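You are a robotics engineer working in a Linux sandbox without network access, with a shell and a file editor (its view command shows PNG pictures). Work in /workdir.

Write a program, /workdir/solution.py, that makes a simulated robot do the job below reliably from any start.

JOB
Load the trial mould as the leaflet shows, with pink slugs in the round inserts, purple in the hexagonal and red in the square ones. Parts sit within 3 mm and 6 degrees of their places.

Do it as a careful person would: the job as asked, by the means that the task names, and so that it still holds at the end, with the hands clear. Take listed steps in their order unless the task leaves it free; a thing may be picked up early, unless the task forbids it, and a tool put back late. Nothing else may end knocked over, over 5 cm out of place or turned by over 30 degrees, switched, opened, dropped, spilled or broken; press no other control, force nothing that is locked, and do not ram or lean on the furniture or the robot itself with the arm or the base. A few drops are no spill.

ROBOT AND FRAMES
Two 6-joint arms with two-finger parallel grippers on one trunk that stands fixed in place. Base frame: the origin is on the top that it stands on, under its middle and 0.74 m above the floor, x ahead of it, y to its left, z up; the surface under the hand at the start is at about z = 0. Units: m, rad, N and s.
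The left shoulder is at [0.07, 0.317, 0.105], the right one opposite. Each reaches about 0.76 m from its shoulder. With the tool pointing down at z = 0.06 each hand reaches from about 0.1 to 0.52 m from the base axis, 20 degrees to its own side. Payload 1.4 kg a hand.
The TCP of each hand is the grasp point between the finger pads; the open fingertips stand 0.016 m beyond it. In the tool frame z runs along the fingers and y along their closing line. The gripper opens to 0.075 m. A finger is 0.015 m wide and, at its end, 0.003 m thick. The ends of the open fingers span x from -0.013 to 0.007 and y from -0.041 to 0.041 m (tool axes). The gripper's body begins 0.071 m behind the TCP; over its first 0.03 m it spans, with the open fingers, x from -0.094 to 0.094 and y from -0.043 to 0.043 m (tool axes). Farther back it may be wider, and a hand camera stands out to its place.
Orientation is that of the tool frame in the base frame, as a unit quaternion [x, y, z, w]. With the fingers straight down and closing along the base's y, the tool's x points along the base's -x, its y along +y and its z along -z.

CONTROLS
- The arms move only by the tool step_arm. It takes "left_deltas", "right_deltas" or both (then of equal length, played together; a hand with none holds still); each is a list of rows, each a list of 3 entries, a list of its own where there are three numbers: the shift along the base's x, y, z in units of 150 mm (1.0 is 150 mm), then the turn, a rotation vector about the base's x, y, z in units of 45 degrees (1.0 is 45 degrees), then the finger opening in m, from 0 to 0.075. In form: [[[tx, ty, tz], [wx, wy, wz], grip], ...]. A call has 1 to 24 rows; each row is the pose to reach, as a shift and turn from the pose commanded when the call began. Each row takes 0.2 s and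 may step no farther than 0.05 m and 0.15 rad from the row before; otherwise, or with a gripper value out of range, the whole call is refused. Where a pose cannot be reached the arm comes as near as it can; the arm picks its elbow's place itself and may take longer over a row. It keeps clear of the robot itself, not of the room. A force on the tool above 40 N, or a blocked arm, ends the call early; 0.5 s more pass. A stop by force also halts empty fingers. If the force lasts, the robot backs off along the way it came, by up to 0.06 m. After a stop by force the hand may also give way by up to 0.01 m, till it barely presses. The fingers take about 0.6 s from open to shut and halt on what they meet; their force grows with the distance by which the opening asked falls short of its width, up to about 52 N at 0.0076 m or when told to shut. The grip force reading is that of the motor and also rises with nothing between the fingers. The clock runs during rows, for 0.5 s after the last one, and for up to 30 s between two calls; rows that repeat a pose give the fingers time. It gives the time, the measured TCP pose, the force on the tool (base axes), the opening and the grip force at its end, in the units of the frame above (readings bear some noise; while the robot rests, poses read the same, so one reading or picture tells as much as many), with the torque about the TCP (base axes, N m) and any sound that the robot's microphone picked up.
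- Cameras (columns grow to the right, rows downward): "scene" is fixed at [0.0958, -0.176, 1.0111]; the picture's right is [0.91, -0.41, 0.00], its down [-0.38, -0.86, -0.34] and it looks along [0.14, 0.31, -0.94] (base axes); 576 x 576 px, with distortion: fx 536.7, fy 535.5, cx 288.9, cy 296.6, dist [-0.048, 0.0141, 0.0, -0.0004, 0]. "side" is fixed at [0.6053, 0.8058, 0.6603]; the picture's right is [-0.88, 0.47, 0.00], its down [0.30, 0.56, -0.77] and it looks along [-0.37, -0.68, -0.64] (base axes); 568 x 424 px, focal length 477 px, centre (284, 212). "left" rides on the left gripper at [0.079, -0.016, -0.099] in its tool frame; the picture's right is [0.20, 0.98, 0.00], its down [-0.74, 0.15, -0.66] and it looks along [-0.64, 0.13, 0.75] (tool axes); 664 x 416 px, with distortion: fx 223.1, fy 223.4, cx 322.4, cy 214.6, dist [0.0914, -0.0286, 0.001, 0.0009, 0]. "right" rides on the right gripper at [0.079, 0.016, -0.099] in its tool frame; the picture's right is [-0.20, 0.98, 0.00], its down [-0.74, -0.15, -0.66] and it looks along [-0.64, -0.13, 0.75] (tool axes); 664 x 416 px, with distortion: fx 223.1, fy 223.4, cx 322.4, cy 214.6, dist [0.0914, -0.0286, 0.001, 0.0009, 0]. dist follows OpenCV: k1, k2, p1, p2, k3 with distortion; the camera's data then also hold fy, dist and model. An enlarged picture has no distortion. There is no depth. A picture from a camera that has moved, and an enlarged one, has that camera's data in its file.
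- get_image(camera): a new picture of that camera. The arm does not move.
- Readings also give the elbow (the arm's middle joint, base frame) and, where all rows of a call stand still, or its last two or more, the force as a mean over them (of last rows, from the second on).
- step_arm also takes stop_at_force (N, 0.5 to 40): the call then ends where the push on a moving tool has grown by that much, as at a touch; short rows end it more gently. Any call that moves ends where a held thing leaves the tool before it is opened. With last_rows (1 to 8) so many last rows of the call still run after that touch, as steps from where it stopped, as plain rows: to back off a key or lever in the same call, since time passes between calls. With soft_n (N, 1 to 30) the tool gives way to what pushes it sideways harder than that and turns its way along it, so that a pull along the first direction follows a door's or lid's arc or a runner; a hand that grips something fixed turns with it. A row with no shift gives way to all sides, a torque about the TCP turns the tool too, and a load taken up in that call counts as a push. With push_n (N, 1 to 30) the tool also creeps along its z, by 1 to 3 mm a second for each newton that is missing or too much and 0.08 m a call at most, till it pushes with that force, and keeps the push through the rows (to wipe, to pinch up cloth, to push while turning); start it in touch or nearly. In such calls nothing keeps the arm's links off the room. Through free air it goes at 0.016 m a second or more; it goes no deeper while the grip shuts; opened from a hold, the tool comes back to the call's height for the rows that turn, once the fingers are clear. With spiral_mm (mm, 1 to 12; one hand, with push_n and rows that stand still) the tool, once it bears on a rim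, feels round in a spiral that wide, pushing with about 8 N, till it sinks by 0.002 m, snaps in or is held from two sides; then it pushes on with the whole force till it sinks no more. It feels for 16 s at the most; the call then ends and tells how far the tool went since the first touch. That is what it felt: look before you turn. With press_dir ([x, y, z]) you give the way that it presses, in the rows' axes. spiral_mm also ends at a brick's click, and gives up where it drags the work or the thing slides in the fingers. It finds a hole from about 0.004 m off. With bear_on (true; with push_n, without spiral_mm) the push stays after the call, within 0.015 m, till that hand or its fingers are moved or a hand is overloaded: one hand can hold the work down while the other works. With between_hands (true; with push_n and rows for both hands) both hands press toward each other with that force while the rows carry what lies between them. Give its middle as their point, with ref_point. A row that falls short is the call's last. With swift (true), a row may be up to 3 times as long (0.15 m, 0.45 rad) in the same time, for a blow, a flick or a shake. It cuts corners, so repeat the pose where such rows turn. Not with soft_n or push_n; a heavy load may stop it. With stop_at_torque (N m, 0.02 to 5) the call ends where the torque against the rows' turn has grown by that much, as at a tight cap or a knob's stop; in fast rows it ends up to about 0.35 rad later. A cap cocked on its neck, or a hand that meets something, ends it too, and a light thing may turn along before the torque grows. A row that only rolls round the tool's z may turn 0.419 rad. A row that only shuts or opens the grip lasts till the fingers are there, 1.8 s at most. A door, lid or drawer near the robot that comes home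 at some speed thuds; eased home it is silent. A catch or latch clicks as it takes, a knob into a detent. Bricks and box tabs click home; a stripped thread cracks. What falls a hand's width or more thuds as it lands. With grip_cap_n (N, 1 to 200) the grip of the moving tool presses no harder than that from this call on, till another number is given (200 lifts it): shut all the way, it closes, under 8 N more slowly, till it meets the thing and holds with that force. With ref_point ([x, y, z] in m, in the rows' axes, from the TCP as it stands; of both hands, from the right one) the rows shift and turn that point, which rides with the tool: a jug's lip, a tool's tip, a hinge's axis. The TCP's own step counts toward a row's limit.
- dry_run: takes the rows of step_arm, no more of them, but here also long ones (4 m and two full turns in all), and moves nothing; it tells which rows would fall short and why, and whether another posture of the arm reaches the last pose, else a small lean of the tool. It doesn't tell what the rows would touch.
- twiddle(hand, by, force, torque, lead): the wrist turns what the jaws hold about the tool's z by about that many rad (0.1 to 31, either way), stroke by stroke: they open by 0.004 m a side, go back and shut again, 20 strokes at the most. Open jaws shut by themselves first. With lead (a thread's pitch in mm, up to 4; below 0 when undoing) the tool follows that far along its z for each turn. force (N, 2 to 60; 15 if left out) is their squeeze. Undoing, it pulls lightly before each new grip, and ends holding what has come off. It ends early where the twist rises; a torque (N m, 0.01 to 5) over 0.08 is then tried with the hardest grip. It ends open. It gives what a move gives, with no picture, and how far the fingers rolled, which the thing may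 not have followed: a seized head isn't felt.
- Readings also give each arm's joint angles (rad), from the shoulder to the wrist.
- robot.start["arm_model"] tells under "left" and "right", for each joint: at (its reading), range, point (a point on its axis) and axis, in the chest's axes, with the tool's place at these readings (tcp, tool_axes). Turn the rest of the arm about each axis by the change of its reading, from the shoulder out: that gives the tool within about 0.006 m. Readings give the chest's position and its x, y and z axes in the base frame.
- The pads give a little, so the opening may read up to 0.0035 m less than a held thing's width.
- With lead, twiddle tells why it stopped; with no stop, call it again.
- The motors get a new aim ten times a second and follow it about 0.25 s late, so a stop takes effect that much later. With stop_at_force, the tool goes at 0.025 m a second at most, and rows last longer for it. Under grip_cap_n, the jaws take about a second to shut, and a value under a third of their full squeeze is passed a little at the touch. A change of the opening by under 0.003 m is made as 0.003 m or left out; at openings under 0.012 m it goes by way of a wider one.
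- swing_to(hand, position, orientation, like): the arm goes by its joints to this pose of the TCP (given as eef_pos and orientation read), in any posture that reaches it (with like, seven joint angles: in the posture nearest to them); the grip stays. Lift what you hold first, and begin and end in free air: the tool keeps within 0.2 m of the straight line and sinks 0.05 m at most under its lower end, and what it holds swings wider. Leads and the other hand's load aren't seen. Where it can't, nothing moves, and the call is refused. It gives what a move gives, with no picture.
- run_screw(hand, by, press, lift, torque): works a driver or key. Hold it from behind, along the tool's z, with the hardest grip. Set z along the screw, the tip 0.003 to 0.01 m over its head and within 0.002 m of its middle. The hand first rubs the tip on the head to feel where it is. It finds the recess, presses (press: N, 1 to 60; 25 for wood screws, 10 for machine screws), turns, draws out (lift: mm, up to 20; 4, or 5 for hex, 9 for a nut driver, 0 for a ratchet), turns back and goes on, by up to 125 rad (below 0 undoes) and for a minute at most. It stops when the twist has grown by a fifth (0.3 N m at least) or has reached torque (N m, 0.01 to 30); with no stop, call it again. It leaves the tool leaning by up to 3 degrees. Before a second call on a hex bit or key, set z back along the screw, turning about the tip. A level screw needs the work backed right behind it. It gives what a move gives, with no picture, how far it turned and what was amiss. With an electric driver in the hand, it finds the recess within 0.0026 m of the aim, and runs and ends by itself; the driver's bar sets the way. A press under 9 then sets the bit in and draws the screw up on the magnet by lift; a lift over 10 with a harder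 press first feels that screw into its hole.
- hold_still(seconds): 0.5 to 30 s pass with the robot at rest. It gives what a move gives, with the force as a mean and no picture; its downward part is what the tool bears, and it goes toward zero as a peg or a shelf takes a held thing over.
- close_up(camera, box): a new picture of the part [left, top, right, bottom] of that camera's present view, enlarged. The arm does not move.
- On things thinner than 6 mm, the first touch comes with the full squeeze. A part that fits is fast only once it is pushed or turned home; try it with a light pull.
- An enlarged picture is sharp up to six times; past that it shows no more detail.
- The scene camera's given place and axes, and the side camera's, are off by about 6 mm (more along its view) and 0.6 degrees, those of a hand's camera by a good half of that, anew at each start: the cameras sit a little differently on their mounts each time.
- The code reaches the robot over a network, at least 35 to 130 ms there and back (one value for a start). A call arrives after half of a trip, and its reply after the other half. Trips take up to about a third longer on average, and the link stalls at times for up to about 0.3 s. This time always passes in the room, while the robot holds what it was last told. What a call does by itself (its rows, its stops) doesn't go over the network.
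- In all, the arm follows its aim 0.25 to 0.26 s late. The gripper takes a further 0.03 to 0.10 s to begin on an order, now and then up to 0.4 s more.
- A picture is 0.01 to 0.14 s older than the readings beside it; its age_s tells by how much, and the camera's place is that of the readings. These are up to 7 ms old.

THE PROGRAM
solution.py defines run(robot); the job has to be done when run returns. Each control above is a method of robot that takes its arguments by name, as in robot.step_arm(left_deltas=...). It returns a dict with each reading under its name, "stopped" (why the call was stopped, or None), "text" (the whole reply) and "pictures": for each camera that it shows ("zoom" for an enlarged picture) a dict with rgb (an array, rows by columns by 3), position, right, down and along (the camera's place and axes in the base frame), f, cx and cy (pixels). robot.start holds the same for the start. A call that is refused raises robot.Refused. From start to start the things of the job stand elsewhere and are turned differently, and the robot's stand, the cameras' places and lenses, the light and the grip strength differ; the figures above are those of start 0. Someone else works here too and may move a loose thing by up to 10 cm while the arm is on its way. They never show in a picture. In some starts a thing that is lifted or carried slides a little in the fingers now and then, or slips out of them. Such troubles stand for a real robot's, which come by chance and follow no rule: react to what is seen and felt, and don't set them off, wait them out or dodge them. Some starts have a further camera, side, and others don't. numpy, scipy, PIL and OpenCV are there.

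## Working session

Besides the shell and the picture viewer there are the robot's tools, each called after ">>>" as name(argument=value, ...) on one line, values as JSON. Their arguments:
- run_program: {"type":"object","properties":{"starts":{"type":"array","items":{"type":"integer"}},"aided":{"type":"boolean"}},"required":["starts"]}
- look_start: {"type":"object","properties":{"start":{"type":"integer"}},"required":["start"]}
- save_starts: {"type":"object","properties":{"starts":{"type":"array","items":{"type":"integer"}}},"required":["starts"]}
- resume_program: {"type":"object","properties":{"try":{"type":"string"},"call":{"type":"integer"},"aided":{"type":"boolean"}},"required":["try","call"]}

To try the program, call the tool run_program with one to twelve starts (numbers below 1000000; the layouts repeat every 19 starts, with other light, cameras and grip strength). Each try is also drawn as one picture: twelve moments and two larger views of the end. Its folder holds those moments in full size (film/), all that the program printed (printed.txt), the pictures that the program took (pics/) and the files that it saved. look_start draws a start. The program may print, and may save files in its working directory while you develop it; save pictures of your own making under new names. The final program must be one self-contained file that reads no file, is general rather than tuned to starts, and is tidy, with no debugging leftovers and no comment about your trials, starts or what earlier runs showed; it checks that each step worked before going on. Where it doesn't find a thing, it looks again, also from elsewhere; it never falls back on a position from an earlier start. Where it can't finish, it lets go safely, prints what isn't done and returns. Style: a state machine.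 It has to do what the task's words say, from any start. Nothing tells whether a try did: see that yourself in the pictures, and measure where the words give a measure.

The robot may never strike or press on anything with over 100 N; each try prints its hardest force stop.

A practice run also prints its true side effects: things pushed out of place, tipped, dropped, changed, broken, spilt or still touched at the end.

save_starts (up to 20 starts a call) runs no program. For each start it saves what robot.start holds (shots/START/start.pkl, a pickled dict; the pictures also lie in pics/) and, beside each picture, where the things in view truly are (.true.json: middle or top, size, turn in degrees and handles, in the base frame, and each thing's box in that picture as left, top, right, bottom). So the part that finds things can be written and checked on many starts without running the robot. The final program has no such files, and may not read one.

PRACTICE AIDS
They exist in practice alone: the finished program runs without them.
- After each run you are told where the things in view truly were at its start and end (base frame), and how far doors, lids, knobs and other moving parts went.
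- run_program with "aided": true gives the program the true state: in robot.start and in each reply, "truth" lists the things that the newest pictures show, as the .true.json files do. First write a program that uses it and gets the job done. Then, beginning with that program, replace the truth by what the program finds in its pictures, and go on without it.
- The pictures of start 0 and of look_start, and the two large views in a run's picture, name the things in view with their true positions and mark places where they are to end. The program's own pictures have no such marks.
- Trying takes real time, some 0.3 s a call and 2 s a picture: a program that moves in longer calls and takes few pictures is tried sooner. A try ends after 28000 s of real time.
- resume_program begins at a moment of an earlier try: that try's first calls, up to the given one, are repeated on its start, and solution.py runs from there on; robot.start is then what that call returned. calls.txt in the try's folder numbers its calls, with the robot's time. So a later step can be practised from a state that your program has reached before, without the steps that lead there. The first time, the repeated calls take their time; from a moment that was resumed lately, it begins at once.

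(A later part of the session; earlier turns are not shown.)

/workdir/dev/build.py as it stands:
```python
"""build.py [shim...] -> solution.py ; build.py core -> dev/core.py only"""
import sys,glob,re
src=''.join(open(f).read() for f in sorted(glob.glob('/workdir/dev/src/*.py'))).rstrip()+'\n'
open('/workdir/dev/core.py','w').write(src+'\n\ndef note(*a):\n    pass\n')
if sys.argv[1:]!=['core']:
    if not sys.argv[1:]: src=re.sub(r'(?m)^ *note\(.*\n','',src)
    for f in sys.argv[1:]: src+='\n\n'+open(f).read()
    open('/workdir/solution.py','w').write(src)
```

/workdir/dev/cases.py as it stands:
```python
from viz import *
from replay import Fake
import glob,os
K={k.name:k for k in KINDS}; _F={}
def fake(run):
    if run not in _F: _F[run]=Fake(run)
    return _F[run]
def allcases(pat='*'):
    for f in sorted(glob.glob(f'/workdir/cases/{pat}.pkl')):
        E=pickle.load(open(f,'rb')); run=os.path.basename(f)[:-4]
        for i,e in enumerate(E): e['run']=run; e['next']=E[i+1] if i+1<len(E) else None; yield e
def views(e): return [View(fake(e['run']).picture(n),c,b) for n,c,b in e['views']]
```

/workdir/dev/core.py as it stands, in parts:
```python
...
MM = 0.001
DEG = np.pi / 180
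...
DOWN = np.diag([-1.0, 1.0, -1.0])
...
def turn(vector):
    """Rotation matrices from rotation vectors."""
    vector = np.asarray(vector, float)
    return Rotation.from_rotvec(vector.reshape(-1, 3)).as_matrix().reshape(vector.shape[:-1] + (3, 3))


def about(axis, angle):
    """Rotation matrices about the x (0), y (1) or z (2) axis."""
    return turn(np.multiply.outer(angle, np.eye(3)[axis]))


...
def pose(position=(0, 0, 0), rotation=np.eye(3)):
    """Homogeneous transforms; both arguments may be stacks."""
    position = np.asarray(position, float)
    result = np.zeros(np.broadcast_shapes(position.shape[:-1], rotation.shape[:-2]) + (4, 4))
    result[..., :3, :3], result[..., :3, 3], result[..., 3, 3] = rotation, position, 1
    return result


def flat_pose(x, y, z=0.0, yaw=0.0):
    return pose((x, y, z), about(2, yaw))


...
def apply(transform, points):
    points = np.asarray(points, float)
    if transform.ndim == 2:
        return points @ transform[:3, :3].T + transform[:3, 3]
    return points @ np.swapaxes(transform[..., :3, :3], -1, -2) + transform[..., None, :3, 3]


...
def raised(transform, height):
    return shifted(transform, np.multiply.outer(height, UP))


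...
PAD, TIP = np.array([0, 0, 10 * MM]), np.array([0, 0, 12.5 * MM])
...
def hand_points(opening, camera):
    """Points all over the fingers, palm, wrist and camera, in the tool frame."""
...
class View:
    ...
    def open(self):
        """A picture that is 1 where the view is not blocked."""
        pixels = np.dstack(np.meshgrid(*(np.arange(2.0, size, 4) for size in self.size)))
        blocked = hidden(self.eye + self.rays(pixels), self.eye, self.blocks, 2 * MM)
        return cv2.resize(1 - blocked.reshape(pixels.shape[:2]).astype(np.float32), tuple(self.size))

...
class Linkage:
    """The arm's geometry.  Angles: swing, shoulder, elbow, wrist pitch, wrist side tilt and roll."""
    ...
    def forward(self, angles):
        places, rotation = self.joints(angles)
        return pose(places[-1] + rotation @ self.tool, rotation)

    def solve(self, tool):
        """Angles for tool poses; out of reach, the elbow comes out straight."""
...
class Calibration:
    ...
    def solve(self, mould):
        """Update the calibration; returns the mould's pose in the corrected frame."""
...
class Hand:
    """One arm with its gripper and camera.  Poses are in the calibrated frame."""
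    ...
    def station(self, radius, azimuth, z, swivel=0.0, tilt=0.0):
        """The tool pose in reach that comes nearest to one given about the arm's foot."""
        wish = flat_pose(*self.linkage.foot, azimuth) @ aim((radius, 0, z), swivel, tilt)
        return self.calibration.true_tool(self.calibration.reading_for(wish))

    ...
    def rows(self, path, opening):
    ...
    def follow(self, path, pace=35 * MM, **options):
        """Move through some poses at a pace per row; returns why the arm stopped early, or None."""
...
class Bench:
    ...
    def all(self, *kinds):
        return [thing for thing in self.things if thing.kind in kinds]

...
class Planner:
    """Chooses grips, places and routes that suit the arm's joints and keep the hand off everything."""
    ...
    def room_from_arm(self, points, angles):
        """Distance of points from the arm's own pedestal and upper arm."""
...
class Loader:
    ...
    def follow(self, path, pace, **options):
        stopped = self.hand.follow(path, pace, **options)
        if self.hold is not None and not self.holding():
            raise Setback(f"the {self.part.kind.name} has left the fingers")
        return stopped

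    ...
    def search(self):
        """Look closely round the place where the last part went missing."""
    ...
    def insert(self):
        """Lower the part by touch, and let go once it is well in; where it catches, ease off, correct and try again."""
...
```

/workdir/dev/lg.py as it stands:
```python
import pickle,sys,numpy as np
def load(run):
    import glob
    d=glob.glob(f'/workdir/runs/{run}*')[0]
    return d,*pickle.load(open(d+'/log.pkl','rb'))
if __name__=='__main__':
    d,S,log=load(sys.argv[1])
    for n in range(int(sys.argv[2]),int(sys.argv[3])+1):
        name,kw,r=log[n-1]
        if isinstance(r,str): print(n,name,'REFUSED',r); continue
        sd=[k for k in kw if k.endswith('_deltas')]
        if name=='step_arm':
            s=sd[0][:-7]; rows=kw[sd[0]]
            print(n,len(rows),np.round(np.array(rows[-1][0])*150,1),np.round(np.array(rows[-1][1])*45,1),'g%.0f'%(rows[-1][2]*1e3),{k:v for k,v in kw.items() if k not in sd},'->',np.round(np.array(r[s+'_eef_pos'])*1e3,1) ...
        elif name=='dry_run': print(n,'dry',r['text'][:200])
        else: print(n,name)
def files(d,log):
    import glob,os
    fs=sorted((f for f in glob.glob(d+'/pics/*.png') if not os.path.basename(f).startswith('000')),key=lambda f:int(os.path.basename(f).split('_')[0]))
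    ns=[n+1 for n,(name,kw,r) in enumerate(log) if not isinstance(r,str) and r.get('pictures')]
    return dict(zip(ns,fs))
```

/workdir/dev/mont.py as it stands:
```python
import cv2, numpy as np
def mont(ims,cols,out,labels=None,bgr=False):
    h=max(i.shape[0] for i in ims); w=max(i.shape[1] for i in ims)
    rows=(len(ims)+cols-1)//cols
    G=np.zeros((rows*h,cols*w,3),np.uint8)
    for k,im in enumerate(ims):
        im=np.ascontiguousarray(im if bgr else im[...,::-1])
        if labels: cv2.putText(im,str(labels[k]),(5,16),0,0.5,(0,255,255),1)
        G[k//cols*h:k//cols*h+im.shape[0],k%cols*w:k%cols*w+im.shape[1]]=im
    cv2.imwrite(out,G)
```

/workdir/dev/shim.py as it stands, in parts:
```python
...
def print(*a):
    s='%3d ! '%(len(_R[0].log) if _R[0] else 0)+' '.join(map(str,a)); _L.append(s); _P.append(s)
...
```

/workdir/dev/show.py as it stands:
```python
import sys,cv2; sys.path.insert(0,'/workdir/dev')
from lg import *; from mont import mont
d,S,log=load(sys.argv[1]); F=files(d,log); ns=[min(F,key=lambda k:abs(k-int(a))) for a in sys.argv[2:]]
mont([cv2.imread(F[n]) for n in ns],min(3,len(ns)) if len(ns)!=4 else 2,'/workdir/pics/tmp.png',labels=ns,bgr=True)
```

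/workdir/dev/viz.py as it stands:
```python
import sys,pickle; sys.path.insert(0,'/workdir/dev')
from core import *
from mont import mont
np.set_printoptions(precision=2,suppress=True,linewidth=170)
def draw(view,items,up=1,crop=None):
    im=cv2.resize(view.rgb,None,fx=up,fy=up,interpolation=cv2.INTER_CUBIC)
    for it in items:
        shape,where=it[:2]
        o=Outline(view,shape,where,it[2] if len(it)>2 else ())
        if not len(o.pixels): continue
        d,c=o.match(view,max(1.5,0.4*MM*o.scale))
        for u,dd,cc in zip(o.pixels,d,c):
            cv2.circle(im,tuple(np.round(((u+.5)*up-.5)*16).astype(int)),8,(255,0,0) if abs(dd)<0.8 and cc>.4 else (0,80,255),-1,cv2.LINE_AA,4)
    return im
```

View /workdir/runs/023_start304/film.png

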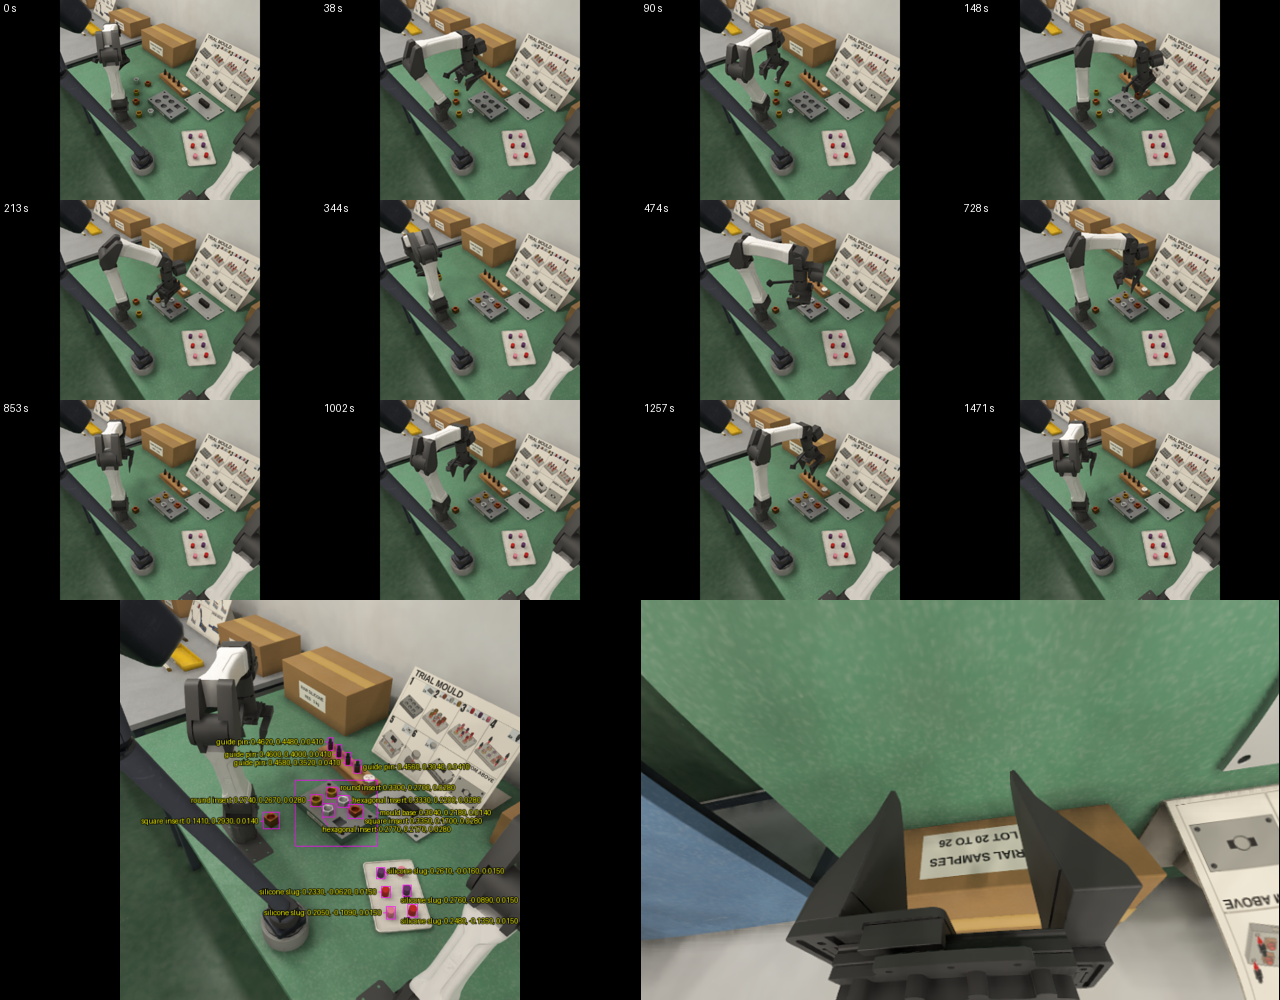

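```bash
cd /workdir && python dev/show.py 023_start304 182 200 203 208 210 224; awk '$1>=198 && $1<=204' runs/023_start304/notes.txt; grep "recognise square" runs/023_start304/notes.txt | grep -v "q0.[0-5]"; cat dev/src/f_kin.py
```

```text
198  inspect square insert q0.58 s0.72 c0.00 at(292 170 18.8|1.8) d(-3.9 0.7 5.0|1.8 0.0)
198 CHOOSE  t=608
198 SEARCH square insert t=608
202  recognise square insert q0.10 s0.70 c0.00 at(175 348 9.6|85.6)
203  recognise square insert q0.89 s0.61 c1.00 at(159 280 7.6|91.8)
203  echoes 0.0
203 CHOOSE  t=709
 35  recognise square insert q0.92 s0.84 c0.74 at(190 348 0.7|0.2)
 55  recognise square insert q0.89 s0.87 c0.83 at(336 448 0.8|0.2)
203  recognise square insert q0.89 s0.61 c1.00 at(159 280 7.6|91.8)
336  recognise square insert q0.89 s0.70 c1.00 at(171 297 7.9|93.3)
377  recognise square insert q0.70 s0.45 c0.93 at(156 294 -2.1|0.1)
459  recognise square insert q0.89 s0.71 c1.00 at(171 297 7.6|93.2)
487  recognise square insert q0.80 s0.84 c0.75 at(157 294 -1.5|0.4)
547  recognise square insert q0.75 s0.79 c0.96 at(156 294 -2.5|0.7)
612  recognise square insert q0.63 s0.68 c0.68 at(618 102 19.9|90.6)
639  recognise square insert q0.66 s0.24 c0.96 at(461 437 13.9|90.2)
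652  recognise square insert q0.76 s0.79 c0.96 at(156 294 -2.5|1.1)
684  recognise square insert q0.90 s0.83 c0.79 at(156 295 0.6|0.3)
741  recognise square insert q0.89 s0.68 c1.00 at(171 297 7.8|93.0)
798  recognise square insert q0.76 s0.36 c0.73 at(447 464 12.8|90.0)
809  recognise square insert q0.62 s0.62 c0.42 at(335 270 50.8|57.9)
844  recognise square insert q0.73 s0.82 c0.95 at(156 294 -2.5|0.4)
845  recognise square insert q0.89 s0.70 c1.00 at(171 297 7.7|93.7)
# ---------------------------------------------------------------------------- kinematics and calibration

class Linkage:
    """The arm's geometry.  Angles: swing, shoulder, elbow, wrist pitch, wrist side tilt and roll."""

    LOW = np.array([-2.4, -1.52, 0.42, -1.52, -1.52, -2.04])
    HIGH = np.array([2.4, 2.04, 3.04, 1.52, 1.52, 2.04])

    def __init__(self, model, chest):
        points, axes = np.array(model["point"]) + chest, np.array(model["axis"])
        self.foot = points[0] * [1, 1, 0]
        self.shoulder = np.array([length(points[1, :2] - points[0, :2]), 0, points[1, 2]])
        self.upper, self.fore = length(points[3] - points[1]), length(points[4] - points[3])
        self.crank = model["at"][3] - np.arccos(unit(points[3] - points[1]) @ unit(points[4] - points[3]))
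        wrist = points[5] + axes[5] * ((points[6] - points[5]) @ axes[5])
        self.drop = length(wrist - points[4])
        self.tool = np.array(model["tool_axes"]) @ (np.array(model["tcp"]) + chest - wrist)

    def joints(self, angles):
        """Places of the shoulder, elbow, pitch joint and wrist, and the tool's rotation."""
        swing, shoulder, elbow, pitch, side, roll = np.moveaxis(angles, -1, 0)
        plane, places = about(2, swing), [np.broadcast_to(self.shoulder, angles.shape[:-1] + (3,))]
        for link, angle in ((self.upper, shoulder), (self.fore, shoulder + elbow - self.crank),
                            (self.drop, shoulder + elbow + pitch)):
            places.append(places[-1] + link * np.stack([np.sin(angle), 0 * angle, np.cos(angle)], -1))
        rotation = plane @ about(1, shoulder + elbow + pitch - np.pi) @ about(0, side) @ about(2, roll) @ DOWN
        return [self.foot + np.einsum("...ij,...j->...i", plane, place) for place in places], rotation

    def forward(self, angles):
        places, rotation = self.joints(angles)
        return pose(places[-1] + rotation @ self.tool, rotation)

    def solve(self, tool):
        """Angles for tool poses; out of reach, the elbow comes out straight."""
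        wrist = tool[..., :3, 3] - tool[..., :3, :3] @ self.tool - self.foot
        swing = np.arctan2(wrist[..., 1], wrist[..., 0])
        local = about(2, -swing) @ tool[..., :3, :3] @ DOWN
        tilt = np.arctan2(-local[..., 0, 2], local[..., 2, 2])
        out = length(wrist[..., :2]) - self.drop * np.sin(tilt) - self.shoulder[0]
        up = wrist[..., 2] + self.drop * np.cos(tilt) - self.shoulder[2]
        bend = np.arccos(np.clip((out ** 2 + up ** 2 - self.upper ** 2 - self.fore ** 2)
                                 / (2 * self.upper * self.fore), -1, 1))
        shoulder = np.arctan2(out, up) - np.arctan2(self.fore * np.sin(bend), self.upper + self.fore * np.cos(bend))
        elbow = bend + self.crank
        return np.stack([swing, shoulder, elbow, np.pi - tilt - shoulder - elbow,
                         -np.arcsin(np.clip(local[..., 1, 2], -1, 1)),
                         np.arctan2(local[..., 1, 0], local[..., 1, 1])], -1)


class Calibration:
    """The errors of the arm's joints, its stand and its camera's place, from views of the mould and the fingers.

    The values are six joint offsets, six for the camera, and the stand's height and two leans."""

    SIGMA = np.r_[np.array([0.01, 2, 2, 5, 3, 5]) * DEG, spread(3.5, 3.5, 0.35, 0.35), 2 * MM, 1.5 * DEG, 1.5 * DEG]
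    PLAY = np.array([0.03, 0.05, 0.05, 0.15, 0.2, 0.2]) * DEG

    def __init__(self, linkage, nominal_mount):
        self.linkage, self.nominal_mount = linkage, nominal_mount
        self.values = np.zeros(len(self.SIGMA))
        self.sightings, self.fingers = [], []

    def stand(self, values):
        return nudged(np.eye(4), np.r_[0, 0, values[12:15], 0], self.linkage.foot)

    def true_tool(self, reading, values=None):
        values = self.values if values is None else values
        return self.stand(values) @ self.linkage.forward(self.linkage.solve(reading) + values[:6])

    def angles_for(self, tool):
        return self.linkage.solve(inverse(self.stand(self.values)) @ tool) - self.values[:6]

    def reading_for(self, tool):
        """The readings at tool poses, or as near to them as the joints allow."""
        return self.linkage.forward(np.clip(self.angles_for(tool), Linkage.LOW, Linkage.HIGH))

    def mount(self, values=None):
        values = self.values if values is None else values
        return nudged(self.nominal_mount, values[6:12], np.zeros(3))

    def add_fingers(self, camera, fit):
        """A fit of the fingers' outline, which ties the camera to the tool."""
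        covariance = np.linalg.inv(fit.information + np.eye(6)) + np.diag(spread(0.8, 0.8, 0.6, 0.6) ** 2)
        self.fingers.append((inverse(camera) @ fit.where, np.linalg.cholesky(np.linalg.inv(covariance)).T))

    def add_sighting(self, reading, camera, fit):
        """A fit of the mould, weighted by its information and by the play in the joints."""
        angles, relative = self.linkage.solve(reading), inverse(camera) @ fit.where
        wobble = self.linkage.forward(angles + np.diag(self.PLAY)) @ inverse(self.linkage.forward(angles))
        play = step_between(fit.where, wobble @ fit.where, MOULD.shape.middle)
        covariance = np.linalg.inv(fit.information + np.eye(6)) + play.T @ play + np.diag(spread(0.15, 0.15, 0.05, 0.05) ** 2)
        self.sightings.append((reading, relative, np.linalg.cholesky(np.linalg.inv(covariance)).T))

    def solve(self, mould):
        """Update the calibration; returns the mould's pose in the corrected frame."""
        readings, relatives, weights = map(np.array, zip(*self.sightings))

        def residuals(x):
            seen = self.true_tool(readings, x) @ self.mount(x) @ relatives
            errors = step_between(seen, flat_pose(x[-3], x[-2], 0, x[-1]), MOULD.shape.middle)
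            fingers = [weight @ step_between(self.mount(x) @ relative, np.eye(4), np.zeros(3))
                       for relative, weight in self.fingers]
            return np.concatenate([np.einsum("nij,nj->ni", weights, errors).ravel(), *fingers, x[:-3] / self.SIGMA])

        start = np.r_[self.values, mould[0, 3], mould[1, 3], yaw_of(mould)]
        result = least_squares(residuals, start, x_scale=0.01, loss="soft_l1", f_scale=2.0)
        self.values, (x, y, yaw) = result.x[:-3], result.x[-3:]
        return flat_pose(x, y, 0, yaw)


def camera_pose(picture):
    axes = np.column_stack([picture["right"], picture["down"], picture["along"]])
    return pose(picture["position"], Rotation.from_matrix(axes).as_matrix())
```

View /workdir/pics/tmp.png

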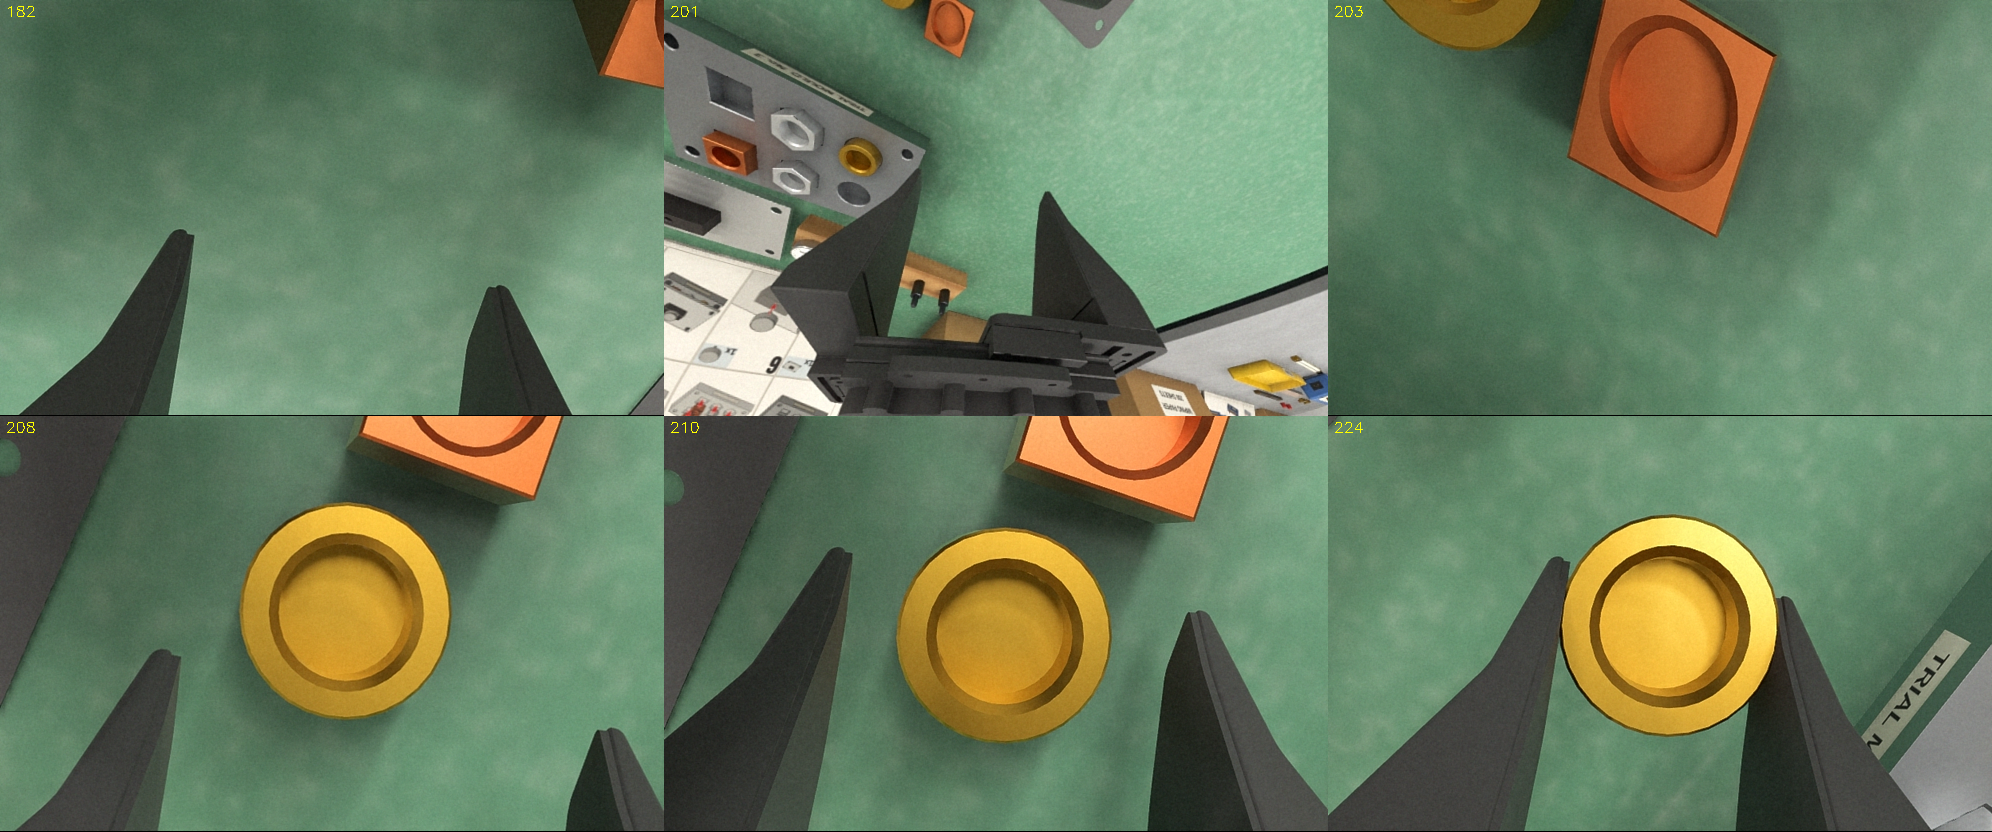

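```bash
cd /workdir && cat dev/exp3.py /tmp/near.py dev/lg.py dev/resume.py; python - <<'E'
import sys; sys.path.insert(0,'/workdir/dev')
from lg import load
d,S,log=load('023_start304')
for n in list(range(222,246))+list(range(304,320)):
    nm,kw,r=log[n-1]
    t=r if isinstance(r,str) else r['text']
    if nm=='dry_run': print(n,nm,len(kw['left_deltas']),t[:420].replace('\n',' / '))
    else: print(n,nm,r.get('stopped'),np.round(r['left_eef_pos'],3) if 0 else r.get('left_eef_pos'),r.get('left_joint angles'))
E
```

```text
def note(*a): pass
def run(robot):
    import pickle,time
    hand=Hand(robot,'right'); L=hand.linkage; rng=np.random.default_rng(int(robot.start['pictures']['scene']['f']*1000)); out=[]; t0=time.time()
    hand.follow([raised(hand.tool,0.04)])
    hand.opening=0.04
    hand.follow([hand.station(0.24,0,0.16)])
    a0=L.solve(hand.reading)
    while len(out)<330 and time.time()-t0<420:
        az=rng.uniform(-70,70)*DEG
        T=flat_pose(*L.foot,az)@aim((rng.uniform(0.04,0.15),0,rng.choice([0.03,0.03,0.06,0.1,0.14,0.18])),rng.uniform(-130,130)*DEG,rng.normal(0,18)*DEG)@pose(rotation=about(0,rng.normal(0,15)*DEG))
        a=L.solve(T)
        if (a<L.LOW).any() or (a>L.HIGH).any() or length(L.forward(a)[:3,3]-T[:3,3])>1e-3: continue
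        A=a0+(a-a0)*(np.linspace(0,1,25)[1:,None]**0.6)
        try: txt=robot.dry_run(**hand.rows(L.forward(A)))['text']
        except robot.Refused as e: txt='REF '+str(e)
        out.append((A,txt))
    pickle.dump((out,robot.start['arm_model'],robot.start['chest position']),open('map.pkl','wb')); print(len(out),time.time()-t0)
import sys,time; sys.path.insert(0,'/workdir/dev')
from cases import *
F=fake('016_start202')
class R:
    start=F.start
    def hold_still(s,**k): return F.start
hand=Hand(R(),'right'); b=Bench(hand.linkage.foot); b.bare[:]=True; P=Planner(hand,b); print(b.foot)
tm=[t for t in F.calls[499][2]['truth'] if 'mould' in t['name']][0]; print(tm['centre'],tm['yaw'])
b.add(Thing(MOULD,flat_pose(*tm['centre'][:2],0,tm['yaw']*DEG)))
for t in b.vacancies(*INSERTS): b.add(t)
for t in b.vacancies(*SLUGS)[:3]+b.vacancies(*SLUGS)[4:]: b.add(t)
def can(path,op):
    T=np.array(path); body=P.body(op,None)[0]
    return P.room_from_arm(apply(T,body),hand.calibration.angles_for(T)).min()>2*MM
hand.can_follow=can; hand.reading=hand.station(0.2,0,0.15)
L=Loader(None); L.hand,L.bench,L.planner=hand,b,P
for x,y in ((0.125,-0.366),):
  for hd in range(0,180,30):
    L.part=Thing(SLUGS[1],pose((x,y,0.009),about(2,hd*DEG)@about(1,np.pi/2))@pose(-SLUGS[1].shape.middle)); b.things.append(L.part)
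    t=time.time(); ok=L.plan_grip(); T=L.part.where@L.grip if ok else None
    print(x,y,'r%.0f'%(length(np.array([x,y,0])-b.foot)*1000),'gap%.0f'%(b.one(MOULD).distance(np.array([x,y,0]))*1000),hd,ok and (L.skew,round(np.degrees(np.arccos(-T[2,2]))),round(P.cost(T[None],open_for(L.part.kind,14,L.skew))[0],1)),'%.1fs'%(time.time()-t),flush=True); b.forget(L.part)
import pickle,sys,numpy as np
def load(run):
    import glob
    d=glob.glob(f'/workdir/runs/{run}*')[0]
    return d,*pickle.load(open(d+'/log.pkl','rb'))
if __name__=='__main__':
    d,S,log=load(sys.argv[1])
    for n in range(int(sys.argv[2]),int(sys.argv[3])+1):
        name,kw,r=log[n-1]
        if isinstance(r,str): print(n,name,'REFUSED',r); continue
        sd=[k for k in kw if k.endswith('_deltas')]
        if name=='step_arm':
            s=sd[0][:-7]; rows=kw[sd[0]]
            print(n,len(rows),np.round(np.array(rows[-1][0])*150,1),np.round(np.array(rows[-1][1])*45,1),'g%.0f'%(rows[-1][2]*1e3),{k:v for k,v in kw.items() if k not in sd},'->',np.round(np.array(r[s+'_eef_pos'])*1e3,1),r[s+'_contact_force'],r[s+'_grip_width'],r['stopped'] or '')
        elif name=='dry_run': print(n,'dry',r['text'][:200])
        else: print(n,name)
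def files(d,log):
    import glob,os
    fs=sorted((f for f in glob.glob(d+'/pics/*.png') if not os.path.basename(f).startswith('000')),key=lambda f:int(os.path.basename(f).split('_')[0]))
    ns=[n+1 for n,(name,kw,r) in enumerate(log) if not isinstance(r,str) and r.get('pictures')]
    return dict(zip(ns,fs))
# dev only: take over a half-loaded mould
_survey=Loader.survey
def survey(self):
    first=not self.charted
    nxt=_survey(self)
    if first:
        before=None
        while self.step is not before and self.step:
            before=self.step; self.review()
        for kind in self.step:
            if self.bench.missing(kind):
                self.part=Thing(kind,pose(self.robot.start[self.hand.side+'_eef_pos']))
    return nxt
Loader.survey=survey
_choose=Loader.choose; _S=[]
def choose(self):
    _S.append(self.step)
    if self.step is not _S[0]: return State.FINISH
    return _choose(self)
Loader.choose=choose

_MODEL={'left': {'at': [0.00454, 0.43476, 0.0, 1.26693, 1.43553, 1.56765, 0.00873], 'range': [[-2.58309, 3.01942], [-1.53589, 2.05949], [0.0, 0.0], [0.03491, 3.05433], [-1.53589, 1.53589], [0.03491, 3.10669], [-2.05949, 2.05949]], 'point': [[0.06, 0.3, -0.0409], [0.08, 0.2999, 0.0], [0.08, 0.2999, 0.0], [0.1912, 0.2994, 0.2395], [0.4419, 0.2983, 0.267], [0.4818, 0.2981, 0.1932], [0.4424, 0.2982, 0.1577]], 'axis': [[0.0, 0.0, -1.0], [0.0045, 1.0, 0.0], [0.0, 0.0, 0.0], [0.0045, 1.0, 0.0], [0.0045, 1.0, 0.0], [1.0, -0.0045, 0.0044], [-0.0044, 0.0031, 1.0]], 'slides': [False, False, False, False, False, False, False], 'tcp': [0.399, 0.2976, 0.0265], 'tool_axes': [[-1.0, -0.0043, -0.0044], [-0.0043, 1.0, -0.0031], [0.0044, -0.0031, -1.0]]}, 'right': {'at': [0.00436, 0.43302, 0.0, 1.27182, 1.4303, 1.56486, 0.00873], 'range': [[-2.58309, 3.01942], [-1.53589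, 2.05949], [0.0, 0.0], [0.03491, 3.05433], [-1.53589, 1.53589], [0.03491, 3.10669], [-2.05949, 2.05949]], 'point': [[0.06, -0.3, -0.0409], [0.08, -0.2999, 0.0], [0.08, -0.2999, 0.0], [0.1908, -0.2994, 0.2397], [0.4416, -0.2983, 0.2664], [0.4816, -0.2982, 0.1926], [0.4423, -0.2981, 0.1571]], 'axis': [[0.0, 0.0, 1.0], [-0.0044, 1.0, 0.0], [0.0, 0.0, 0.0], [-0.0044, 1.0, 0.0], [-0.0044, 1.0, 0.0], [-1.0, -0.0044, -0.0065], [0.0065, 0.006, -1.0]], 'slides': [False, False, False, False, False, False, False], 'tcp': [0.3992, -0.2971, 0.0258], 'tool_axes': [[-1.0, 0.0044, -0.0064], [0.0043, 1.0, 0.0061], [0.0065, 0.006, -1.0]]}}
_init=_Rec.__init__
def _ini(s,robot):
    _init(s,robot); s.start=dict(robot.start); s.start.setdefault('arm_model',_MODEL)
    s.start['pictures']={c:robot.get_image(camera=c)['pictures'][c] for c in ('scene','left','right')}
_Rec.__init__=_ini
222 step_arm None [0.1485, 0.2572, 0.0433] [0.834, 0.194, 0.0, 2.292, 1.299, 1.742, -0.194]
223 step_arm None [0.169, 0.2328, 0.1015] [0.831, 0.026, 0.0, 2.087, 1.492, 1.731, -0.195]
224 close_up None None None
225 dry_run 20 left hand would fall short: row 1, 2, 3, 4, 5, 6, 7, 8, 9, 10, 11, 12 (row 1: joint 4 at its end (1 is at the shoulder); short by 0.007 m and 0.017 rad; another posture of the arm reaches the last pose)
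226 dry_run 20 left hand would fall short: row 1, 2, 3, 4, 5, 6, 7, 8, 9 (row 1: joint 4 at its end (1 is at the shoulder); short by 0.007 m and 0.017 rad; another posture of the arm reaches the last pose)
227 dry_run 20 left hand would fall short: row 1, 2, 3, 4, 5, 6, 7 (row 1: joint 4 at its end (1 is at the shoulder); short by 0.007 m and 0.017 rad; another posture of the arm reaches the last pose)
228 dry_run 18 left hand would fall short: row 1, 2, 3, 4, 5, 6, 7, 8, 9, 10, 11, 12, 13, 14, 15, 16, 17 (row 1: joint 4 at its end (1 is at the shoulder); short by 0.007 m and 0.017 rad; another posture of the arm reaches the last pose)
229 dry_run 17 left hand would fall short: row 1, 2, 3, 4, 5, 6, 7, 8, 9, 10, 11, 12, 13, 14, 15, 16 (row 1: joint 4 at its end (1 is at the shoulder); short by 0.007 m and 0.017 rad; another posture of the arm reaches the last pose)
230 dry_run 20 left hand would fall short: row 1, 2, 3, 4, 5, 6, 7, 8, 9, 10, 11, 12, 13, 14, 15 (row 1: joint 4 at its end (1 is at the shoulder); short by 0.007 m and 0.017 rad; another posture of the arm reaches the last pose)
231 dry_run 20 left hand would fall short: row 1, 2, 3, 4, 5, 6, 7, 8, 9, 10, 11, 12, 13, 14, 15 (row 1: joint 4 at its end (1 is at the shoulder); short by 0.007 m and 0.017 rad; another posture of the arm reaches the last pose)
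232 dry_run 20 left hand would fall short: row 1, 2, 3, 4, 5, 6, 7, 8, 9, 10, 11, 12, 13, 14, 15, 16 (row 1: joint 4 at its end (1 is at the shoulder); short by 0.007 m and 0.017 rad; another posture of the arm reaches the last pose)
233 dry_run 20 left hand would fall short: row 1, 2, 3, 4, 5, 6, 7, 8, 9, 10, 11, 12, 13, 14, 15 (row 1: joint 4 at its end (1 is at the shoulder); short by 0.007 m and 0.017 rad; another posture of the arm reaches the last pose)
234 dry_run 17 left hand would fall short: row 1, 2 (row 1: joint 4 at its end (1 is at the shoulder); short by 0.007 m and 0.017 rad; another posture of the arm reaches the last pose)
235 dry_run 20 left hand would fall short: row 1, 2 (row 1: joint 4 at its end (1 is at the shoulder); short by 0.007 m and 0.017 rad; another posture of the arm reaches the last pose)
236 dry_run 20 left hand would fall short: row 1, 2 (row 1: joint 4 at its end (1 is at the shoulder); short by 0.007 m and 0.017 rad; another posture of the arm reaches the last pose)
237 dry_run 20 left hand would fall short: row 1, 2, 3, 4, 5, 6, 7, 8, 9, 10, 11, 12, 13, 14, 15, 16 (row 1: joint 4 at its end (1 is at the shoulder); short by 0.007 m and 0.017 rad; another posture of the arm reaches the last pose)
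238 dry_run 20 left hand would fall short: row 1, 2, 3, 4, 5, 6, 7, 8, 9, 10, 11, 12, 13, 14, 15, 16, 17 (row 1: joint 4 at its end (1 is at the shoulder); short by 0.007 m and 0.017 rad; another posture of the arm reaches the last pose)
239 dry_run 20 left hand would fall short: row 1, 2, 3, 4, 5, 6, 7, 8, 9, 10, 11, 12, 13, 14, 15, 16 (row 1: joint 4 at its end (1 is at the shoulder); short by 0.007 m and 0.017 rad; another posture of the arm reaches the last pose)
240 dry_run 20 left hand would fall short: row 1, 2, 3, 4, 5, 6, 7, 8, 9, 10, 11, 12, 13, 14, 15, 16 (row 1: joint 4 at its end (1 is at the shoulder); short by 0.007 m and 0.017 rad; another posture of the arm reaches the last pose)
241 dry_run 17 left hand would fall short: row 1, 2 (row 1: joint 4 at its end (1 is at the shoulder); short by 0.007 m and 0.017 rad; another posture of the arm reaches the last pose)
242 step_arm None [0.1695, 0.2324, 0.1066] [0.829, 0.021, 0.0, 2.07, 1.513, 1.731, -0.195]
243 step_arm None [0.1914, 0.2087, 0.1268] [0.829, -0.016, 0.0, 1.939, 1.515, 1.733, -0.194]
244 dry_run 9 left hand would fall short: row 1 (row 1: joint 4 at its end (1 is at the shoulder); short by 0.005 m and 0.0 rad; another posture of the arm reaches the last pose)
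245 dry_run 13 left hand would fall short: row 1, 2 (row 1: joint 4 at its end (1 is at the shoulder); short by 0.005 m and 0.0 rad; another posture of the arm reaches the last pose)
304 close_up None None None
305 dry_run 12 left hand would fall short: row 12 (row 12: the arm would meet the robot's body; short by 0.061 m and 0.017 rad; no clear posture reaches the last pose from here; it does with the tool turned by [-0.035, 0.227, 0.122] rad about the base axes)
306 dry_run 11 left hand would fall short: row 11 (row 11: the arm would meet the robot's body; short by 0.075 m and 0.0 rad; no clear posture reaches the last pose from here; it does with the tool turned by [-0.035, 0.244, 0.087] rad about the base axes)
307 dry_run 10 left hand would fall short: row 10 (row 10: the arm would meet the robot's body; short by 0.085 m and 0.0 rad; no clear posture reaches the last pose from here; it does with the tool turned by [0.157, 0.209, 0.035] rad about the base axes)
308 dry_run 12 left hand would fall short: row 12 (row 12: the arm would meet the robot's body; short by 0.039 m and 0.017 rad; another posture of the arm reaches the last pose)
309 dry_run 12 left hand would fall short: row 12 (row 12: the arm would meet the robot's body; short by 0.068 m and 0.017 rad; no clear posture reaches the last pose from here; it does with the tool turned by [-0.244, 0.07, 0.017] rad about the base axes)
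310 dry_run 13 left hand would fall short: row 13 (row 13: the arm would meet the robot's body; short by 0.058 m and 0.017 rad; no clear posture reaches the last pose from here; it does with the tool turned by [-0.227, -0.105, 0.105] rad about the base axes)
311 dry_run 8 left hand would fall short: row 7, 8 (row 7: the arm would meet the robot's body; short by 0.003 m and 0.017 rad; no clear posture reaches the last pose from here; it does with the tool turned by [-0.14, 0.209, 0.105] rad about the base axes)
312 dry_run 8 left hand would fall short: row 8 (row 8: the arm would meet the robot's body; short by 0.017 m and 0.017 rad; no clear posture reaches the last pose from here; it does with the tool turned by [-0.122, 0.192, 0.14] rad about the base axes)
313 dry_run 8 left hand would fall short: row 8 (row 8: the arm would meet the robot's body; short by 0.023 m and 0.017 rad; no clear posture reaches the last pose from here; it does with the tool turned by [-0.122, 0.192, 0.122] rad about the base axes)
314 dry_run 9 left hand would fall short: row 8, 9 (row 8: the arm would meet the robot's body; short by 0.008 m and 0.052 rad; no clear posture reaches the last pose from here; it does with the tool turned by [-0.262, -0.017, 0.052] rad about the base axes)
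315 dry_run 9 left hand would fall short: row 8, 9 (row 8: the arm would meet the robot's body; short by 0.006 m and 0.052 rad; another posture of the arm reaches the last pose)
316 dry_run 9 every row is in reach
317 dry_run 16 every row is in reach
318 step_arm stopped in row 14 (left hand): the arm was blocked (arm near the robot's body); the commanded pose is now the measured one [0.1644, 0.2978, 0.1138] [-0.365, -0.197, 0.0, 2.176, 1.513, 1.422, 0.347]
319 step_arm None [0.1904, 0.3084, 0.1334] [-0.368, -0.208, 0.0, 2.054, 1.52, 1.424, 0.346]
```

```bash
cd /workdir && ls runs/*/map.pkl; cat > /tmp/mapfit.py <<'E'
import sys,glob,re; sys.path.insert(0,'/workdir/dev')
from viz import *
X=[];Y=[]
for f in glob.glob('/workdir/runs/*/map.pkl'):
    out,model,chest=pickle.load(open(f,'rb')); L=Linkage(model['right'],chest)
    for A,txt in out:
        if txt.startswith('REF'): continue
        if 'every row' in txt: first=25
        else:
            if 'body' not in txt: continue
            first=int(re.search(r'\(row (\d+)',txt)[1])
        for k in range(max(0,first-4),min(first,24)): X.append(A[k]); Y.append(k==first-1)
X=np.array(X);Y=np.array(Y); print(len(X),Y.sum(),L.foot,L.shoulder,L.upper,L.fore,L.drop,L.tool)
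pickle.dump((X,Y,model,chest),open('/tmp/map.pkl','wb'))
T=L.forward(X); body=hand_points(0.04,np.array([.079,.016,-.099]))
class H: linkage=L
P=Planner(H,None); r=P.room_from_arm(apply(T,body),X).min(-1)/MM
for lo in range(-30,40,5): m=(r>=lo)&(r<lo+5); print(lo,m.sum(),Y[m].sum())
E
python /tmp/mapfit.py
```

```text
runs/017_start1/map.pkl
runs/017_start2/map.pkl
2396 416 [ 0.06 -0.3   0.  ] [0.02 0.   0.1 ] 0.26406326893379173 0.2522095160774074 0.0740237998652335 [0.04 0.   0.17]
-30 2 2
-25 6 4
-20 11 5
-15 25 11
-10 98 64
-5 312 181
0 400 95
5 385 34
10 346 5
15 236 7
20 163 4
25 93 1
30 99 3
35 84 0
```

```bash
cd /workdir && cat > dev/exp4.py <<'E'
def note(*a): pass
def run(robot):
    import pickle,time
    hand=Hand(robot,'right'); L=hand.linkage; rng=np.random.default_rng(int(robot.start['pictures']['scene']['f']*1000)); out=[]; t0=time.time()
    hand.follow([raised(hand.tool,0.04)])
    hand.opening=0.04
    hand.follow([hand.station(0.22,0,0.16)])
    while len(out)<700 and time.time()-t0<420:
        az=rng.uniform(-70,70)*DEG; lean=rng.uniform(0,65)*DEG; dirn=rng.uniform(-110,110)*DEG; sw=rng.uniform(-150,150)*DEG
        R=turn(lean*np.array([-np.sin(dirn),np.cos(dirn),0]))@about(2,sw)@DOWN
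        rs=np.r_[0.2,0.17,0.15,0.135,np.arange(0.125,0.047,-0.004)]
        T=np.array([flat_pose(*L.foot,az)@pose((r,0,0.024),R)@pose(-PAD) for r in rs])
        A=L.solve(T); ok=((A>L.LOW+.03)&(A<L.HIGH-.03)).all(1)
        if not ok[:14].all(): continue
        n=int(np.argmin(np.r_[ok,False])); op=float(rng.choice([0.032,0.044]))
        try: txt=robot.dry_run(**hand.rows(T[:n],op))['text']
        except robot.Refused as e: txt='REF '+str(e)
        out.append((az,lean,dirn,sw,op,rs[:n],A[:n],txt))
    pickle.dump((out,robot.start['arm_model'],robot.start['chest position']),open('map4.pkl','wb')); print(len(out),time.time()-t0)
E
python dev/build.py dev/exp4.py
```

```text
(no output)
```

>>> run_program(starts=[1,2,7], aided=true)

```text
start 1: the program ran to its end; ended at 49 s after 703 calls; force stops 0; side effects: none; picture: runs/024_start1/film.png
truly, at the start (base frame, m): mould base middle [0.245, -0.332, 0.014], turned -92.0 degrees; round insert middle [0.25, -0.136, 0.014], turned -75.0 degrees; silicone slug middle [0.104, -0.648, 0.015], turned -91.0 degrees; hexagonal insert middle [0.168, -0.084, 0.014], turned -62.0 degrees; round insert middle [0.268, -0.028, 0.014], turned -100.0 degrees; silicone slug middle [0.155, -0.595, 0.015], turned -91.0 degrees; silicone slug middle [0.107, -0.54, 0.015], turned -91.0 degrees; square insert middle [0.135, -0.236, 0.014], turned -73.0 degrees; silicone slug middle [0.154, -0.649, 0.015], turned -91.0 degrees; square insert middle [0.13, -0.158, 0.014], turned -122.0 degrees; silicone slug middle [0.105, -0.594, 0.015], turned -91.0 degrees; guide pin middle [0.418, -0.101, 0.041], turned -94.0 degrees; hexagonal insert middle [0.248, -0.188, 0.014], turned -93.0 degrees; guide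 pin middle [0.415, -0.148, 0.041], turned -94.0 degrees; guide pin middle [0.411, -0.196, 0.041], turned -94.0 degrees; guide pin middle [0.408, -0.244, 0.041], turned -94.0 degrees
truly, at the end (base frame, m): mould base middle [0.245, -0.332, 0.014], turned -92.0 degrees; round insert middle [0.25, -0.136, 0.014], turned -75.0 degrees; silicone slug middle [0.104, -0.648, 0.015], turned -91.0 degrees; hexagonal insert middle [0.168, -0.084, 0.014], turned -62.0 degrees; round insert middle [0.268, -0.028, 0.014], turned -100.0 degrees; silicone slug middle [0.155, -0.595, 0.015], turned -91.0 degrees; silicone slug middle [0.107, -0.54, 0.015], turned -91.0 degrees; square insert middle [0.135, -0.236, 0.014], turned -73.0 degrees; silicone slug middle [0.154, -0.649, 0.015], turned -91.0 degrees; square insert middle [0.13, -0.158, 0.014], turned -122.0 degrees; silicone slug middle [0.105, -0.594, 0.015], turned -91.0 degrees; guide pin middle [0.418, -0.101, 0.041], turned -94.0 degrees; hexagonal insert middle [0.248, -0.188, 0.014], turned -93.0 degrees; guide pin middle [0.415, -0.148, 0.041], turned -94.0 degrees; guide pin middle [0.411, -0.196, 0.041], turned -94.0 degrees; guide pin middle [0.408, -0.244, 0.041], turned -94.0 degrees
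700 214.59419012069702

start 2: the program ran to its end; ended at 79 s after 703 calls; force stops 0; side effects: none; picture: runs/024_start2/film.png
truly, at the start (base frame, m): mould base middle [0.224, -0.355, 0.014], turned -94.0 degrees; round insert middle [0.211, -0.136, 0.014], turned -92.0 degrees; silicone slug middle [0.16, -0.642, 0.015], turned -96.0 degrees; hexagonal insert middle [0.169, -0.016, 0.014], turned -53.0 degrees; round insert middle [0.29, -0.044, 0.014], turned -113.0 degrees; silicone slug middle [0.215, -0.593, 0.015], turned -96.0 degrees; silicone slug middle [0.171, -0.534, 0.015], turned -96.0 degrees; square insert middle [0.274, -0.109, 0.014], turned -103.0 degrees; silicone slug middle [0.21, -0.647, 0.015], turned -96.0 degrees; square insert middle [0.147, -0.134, 0.014], turned -74.0 degrees; silicone slug middle [0.166, -0.588, 0.015], turned -96.0 degrees; guide pin middle [0.38, -0.139, 0.041], turned -68.0 degrees; hexagonal insert middle [0.27, -0.212, 0.014], turned -108.0 degrees; guide pin middle [0.397, -0.183, 0.041], turned -68.0 degrees; guide pin middle [0.415, -0.228, 0.041], turned -68.0 degrees; guide pin middle [0.433, -0.273, 0.041], turned -68.0 degrees
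truly, at the end (base frame, m): mould base middle [0.224, -0.355, 0.014], turned -94.0 degrees; round insert middle [0.211, -0.136, 0.014], turned -92.0 degrees; silicone slug middle [0.16, -0.642, 0.015], turned -96.0 degrees; hexagonal insert middle [0.169, -0.016, 0.014], turned -53.0 degrees; round insert middle [0.29, -0.044, 0.014], turned -113.0 degrees; silicone slug middle [0.215, -0.593, 0.015], turned -96.0 degrees; silicone slug middle [0.171, -0.534, 0.015], turned -96.0 degrees; square insert middle [0.274, -0.109, 0.014], turned -103.0 degrees; silicone slug middle [0.21, -0.647, 0.015], turned -96.0 degrees; square insert middle [0.147, -0.134, 0.014], turned -74.0 degrees; silicone slug middle [0.166, -0.588, 0.015], turned -96.0 degrees; guide pin middle [0.38, -0.139, 0.041], turned -68.0 degrees; hexagonal insert middle [0.27, -0.212, 0.014], turned -108.0 degrees; guide pin middle [0.397, -0.183, 0.041], turned -68.0 degrees; guide pin middle [0.415, -0.228, 0.041], turned -68.0 degrees; guide pin middle [0.433, -0.273, 0.041], turned -68.0 degrees
700 225.05227041244507

start 7: the program ran to its end; ended at 76 s after 703 calls; force stops 0; side effects: none; picture: runs/024_start7/film.png
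truly, at the start (base frame, m): mould base middle [0.281, -0.307, 0.014], turned -83.0 degrees; round insert middle [0.163, -0.257, 0.014], turned -80.0 degrees; silicone slug middle [0.191, -0.585, 0.015], turned -107.0 degrees; hexagonal insert middle [0.13, -0.049, 0.014], turned -47.0 degrees; round insert middle [0.453, 0.01, 0.014], turned -104.0 degrees; silicone slug middle [0.254, -0.548, 0.015], turned -107.0 degrees; silicone slug middle [0.222, -0.482, 0.015], turned -107.0 degrees; square insert middle [0.365, -0.069, 0.014], turned -50.0 degrees; silicone slug middle [0.239, -0.599, 0.015], turned -107.0 degrees; square insert middle [0.195, -0.075, 0.014], turned -117.0 degrees; silicone slug middle [0.206, -0.533, 0.015], turned -107.0 degrees; guide pin middle [0.467, -0.096, 0.041], turned -93.0 degrees; hexagonal insert middle [0.269, -0.12, 0.014], turned -119.0 degrees; guide pin middle [0.464, -0.144, 0.041], turned -93.0 degrees; guide pin middle [0.462, -0.192, 0.041], turned -93.0 degrees; guide pin middle [0.459, -0.24, 0.041], turned -93.0 degrees
truly, at the end (base frame, m): mould base middle [0.281, -0.307, 0.014], turned -83.0 degrees; round insert middle [0.163, -0.257, 0.014], turned -80.0 degrees; silicone slug middle [0.191, -0.585, 0.015], turned -107.0 degrees; hexagonal insert middle [0.13, -0.049, 0.014], turned -47.0 degrees; round insert middle [0.453, 0.01, 0.014], turned -104.0 degrees; silicone slug middle [0.254, -0.548, 0.015], turned -107.0 degrees; silicone slug middle [0.222, -0.482, 0.015], turned -107.0 degrees; square insert middle [0.365, -0.069, 0.014], turned -50.0 degrees; silicone slug middle [0.239, -0.599, 0.015], turned -107.0 degrees; square insert middle [0.195, -0.075, 0.014], turned -117.0 degrees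; silicone slug middle [0.206, -0.533, 0.015], turned -107.0 degrees; guide pin middle [0.467, -0.096, 0.041], turned -93.0 degrees; hexagonal insert middle [0.269, -0.12, 0.014], turned -119.0 degrees; guide pin middle [0.464, -0.144, 0.041], turned -93.0 degrees; guide pin middle [0.462, -0.192, 0.041], turned -93.0 degrees; guide pin middle [0.459, -0.24, 0.041], turned -93.0 degrees
700 223.0615496635437
```

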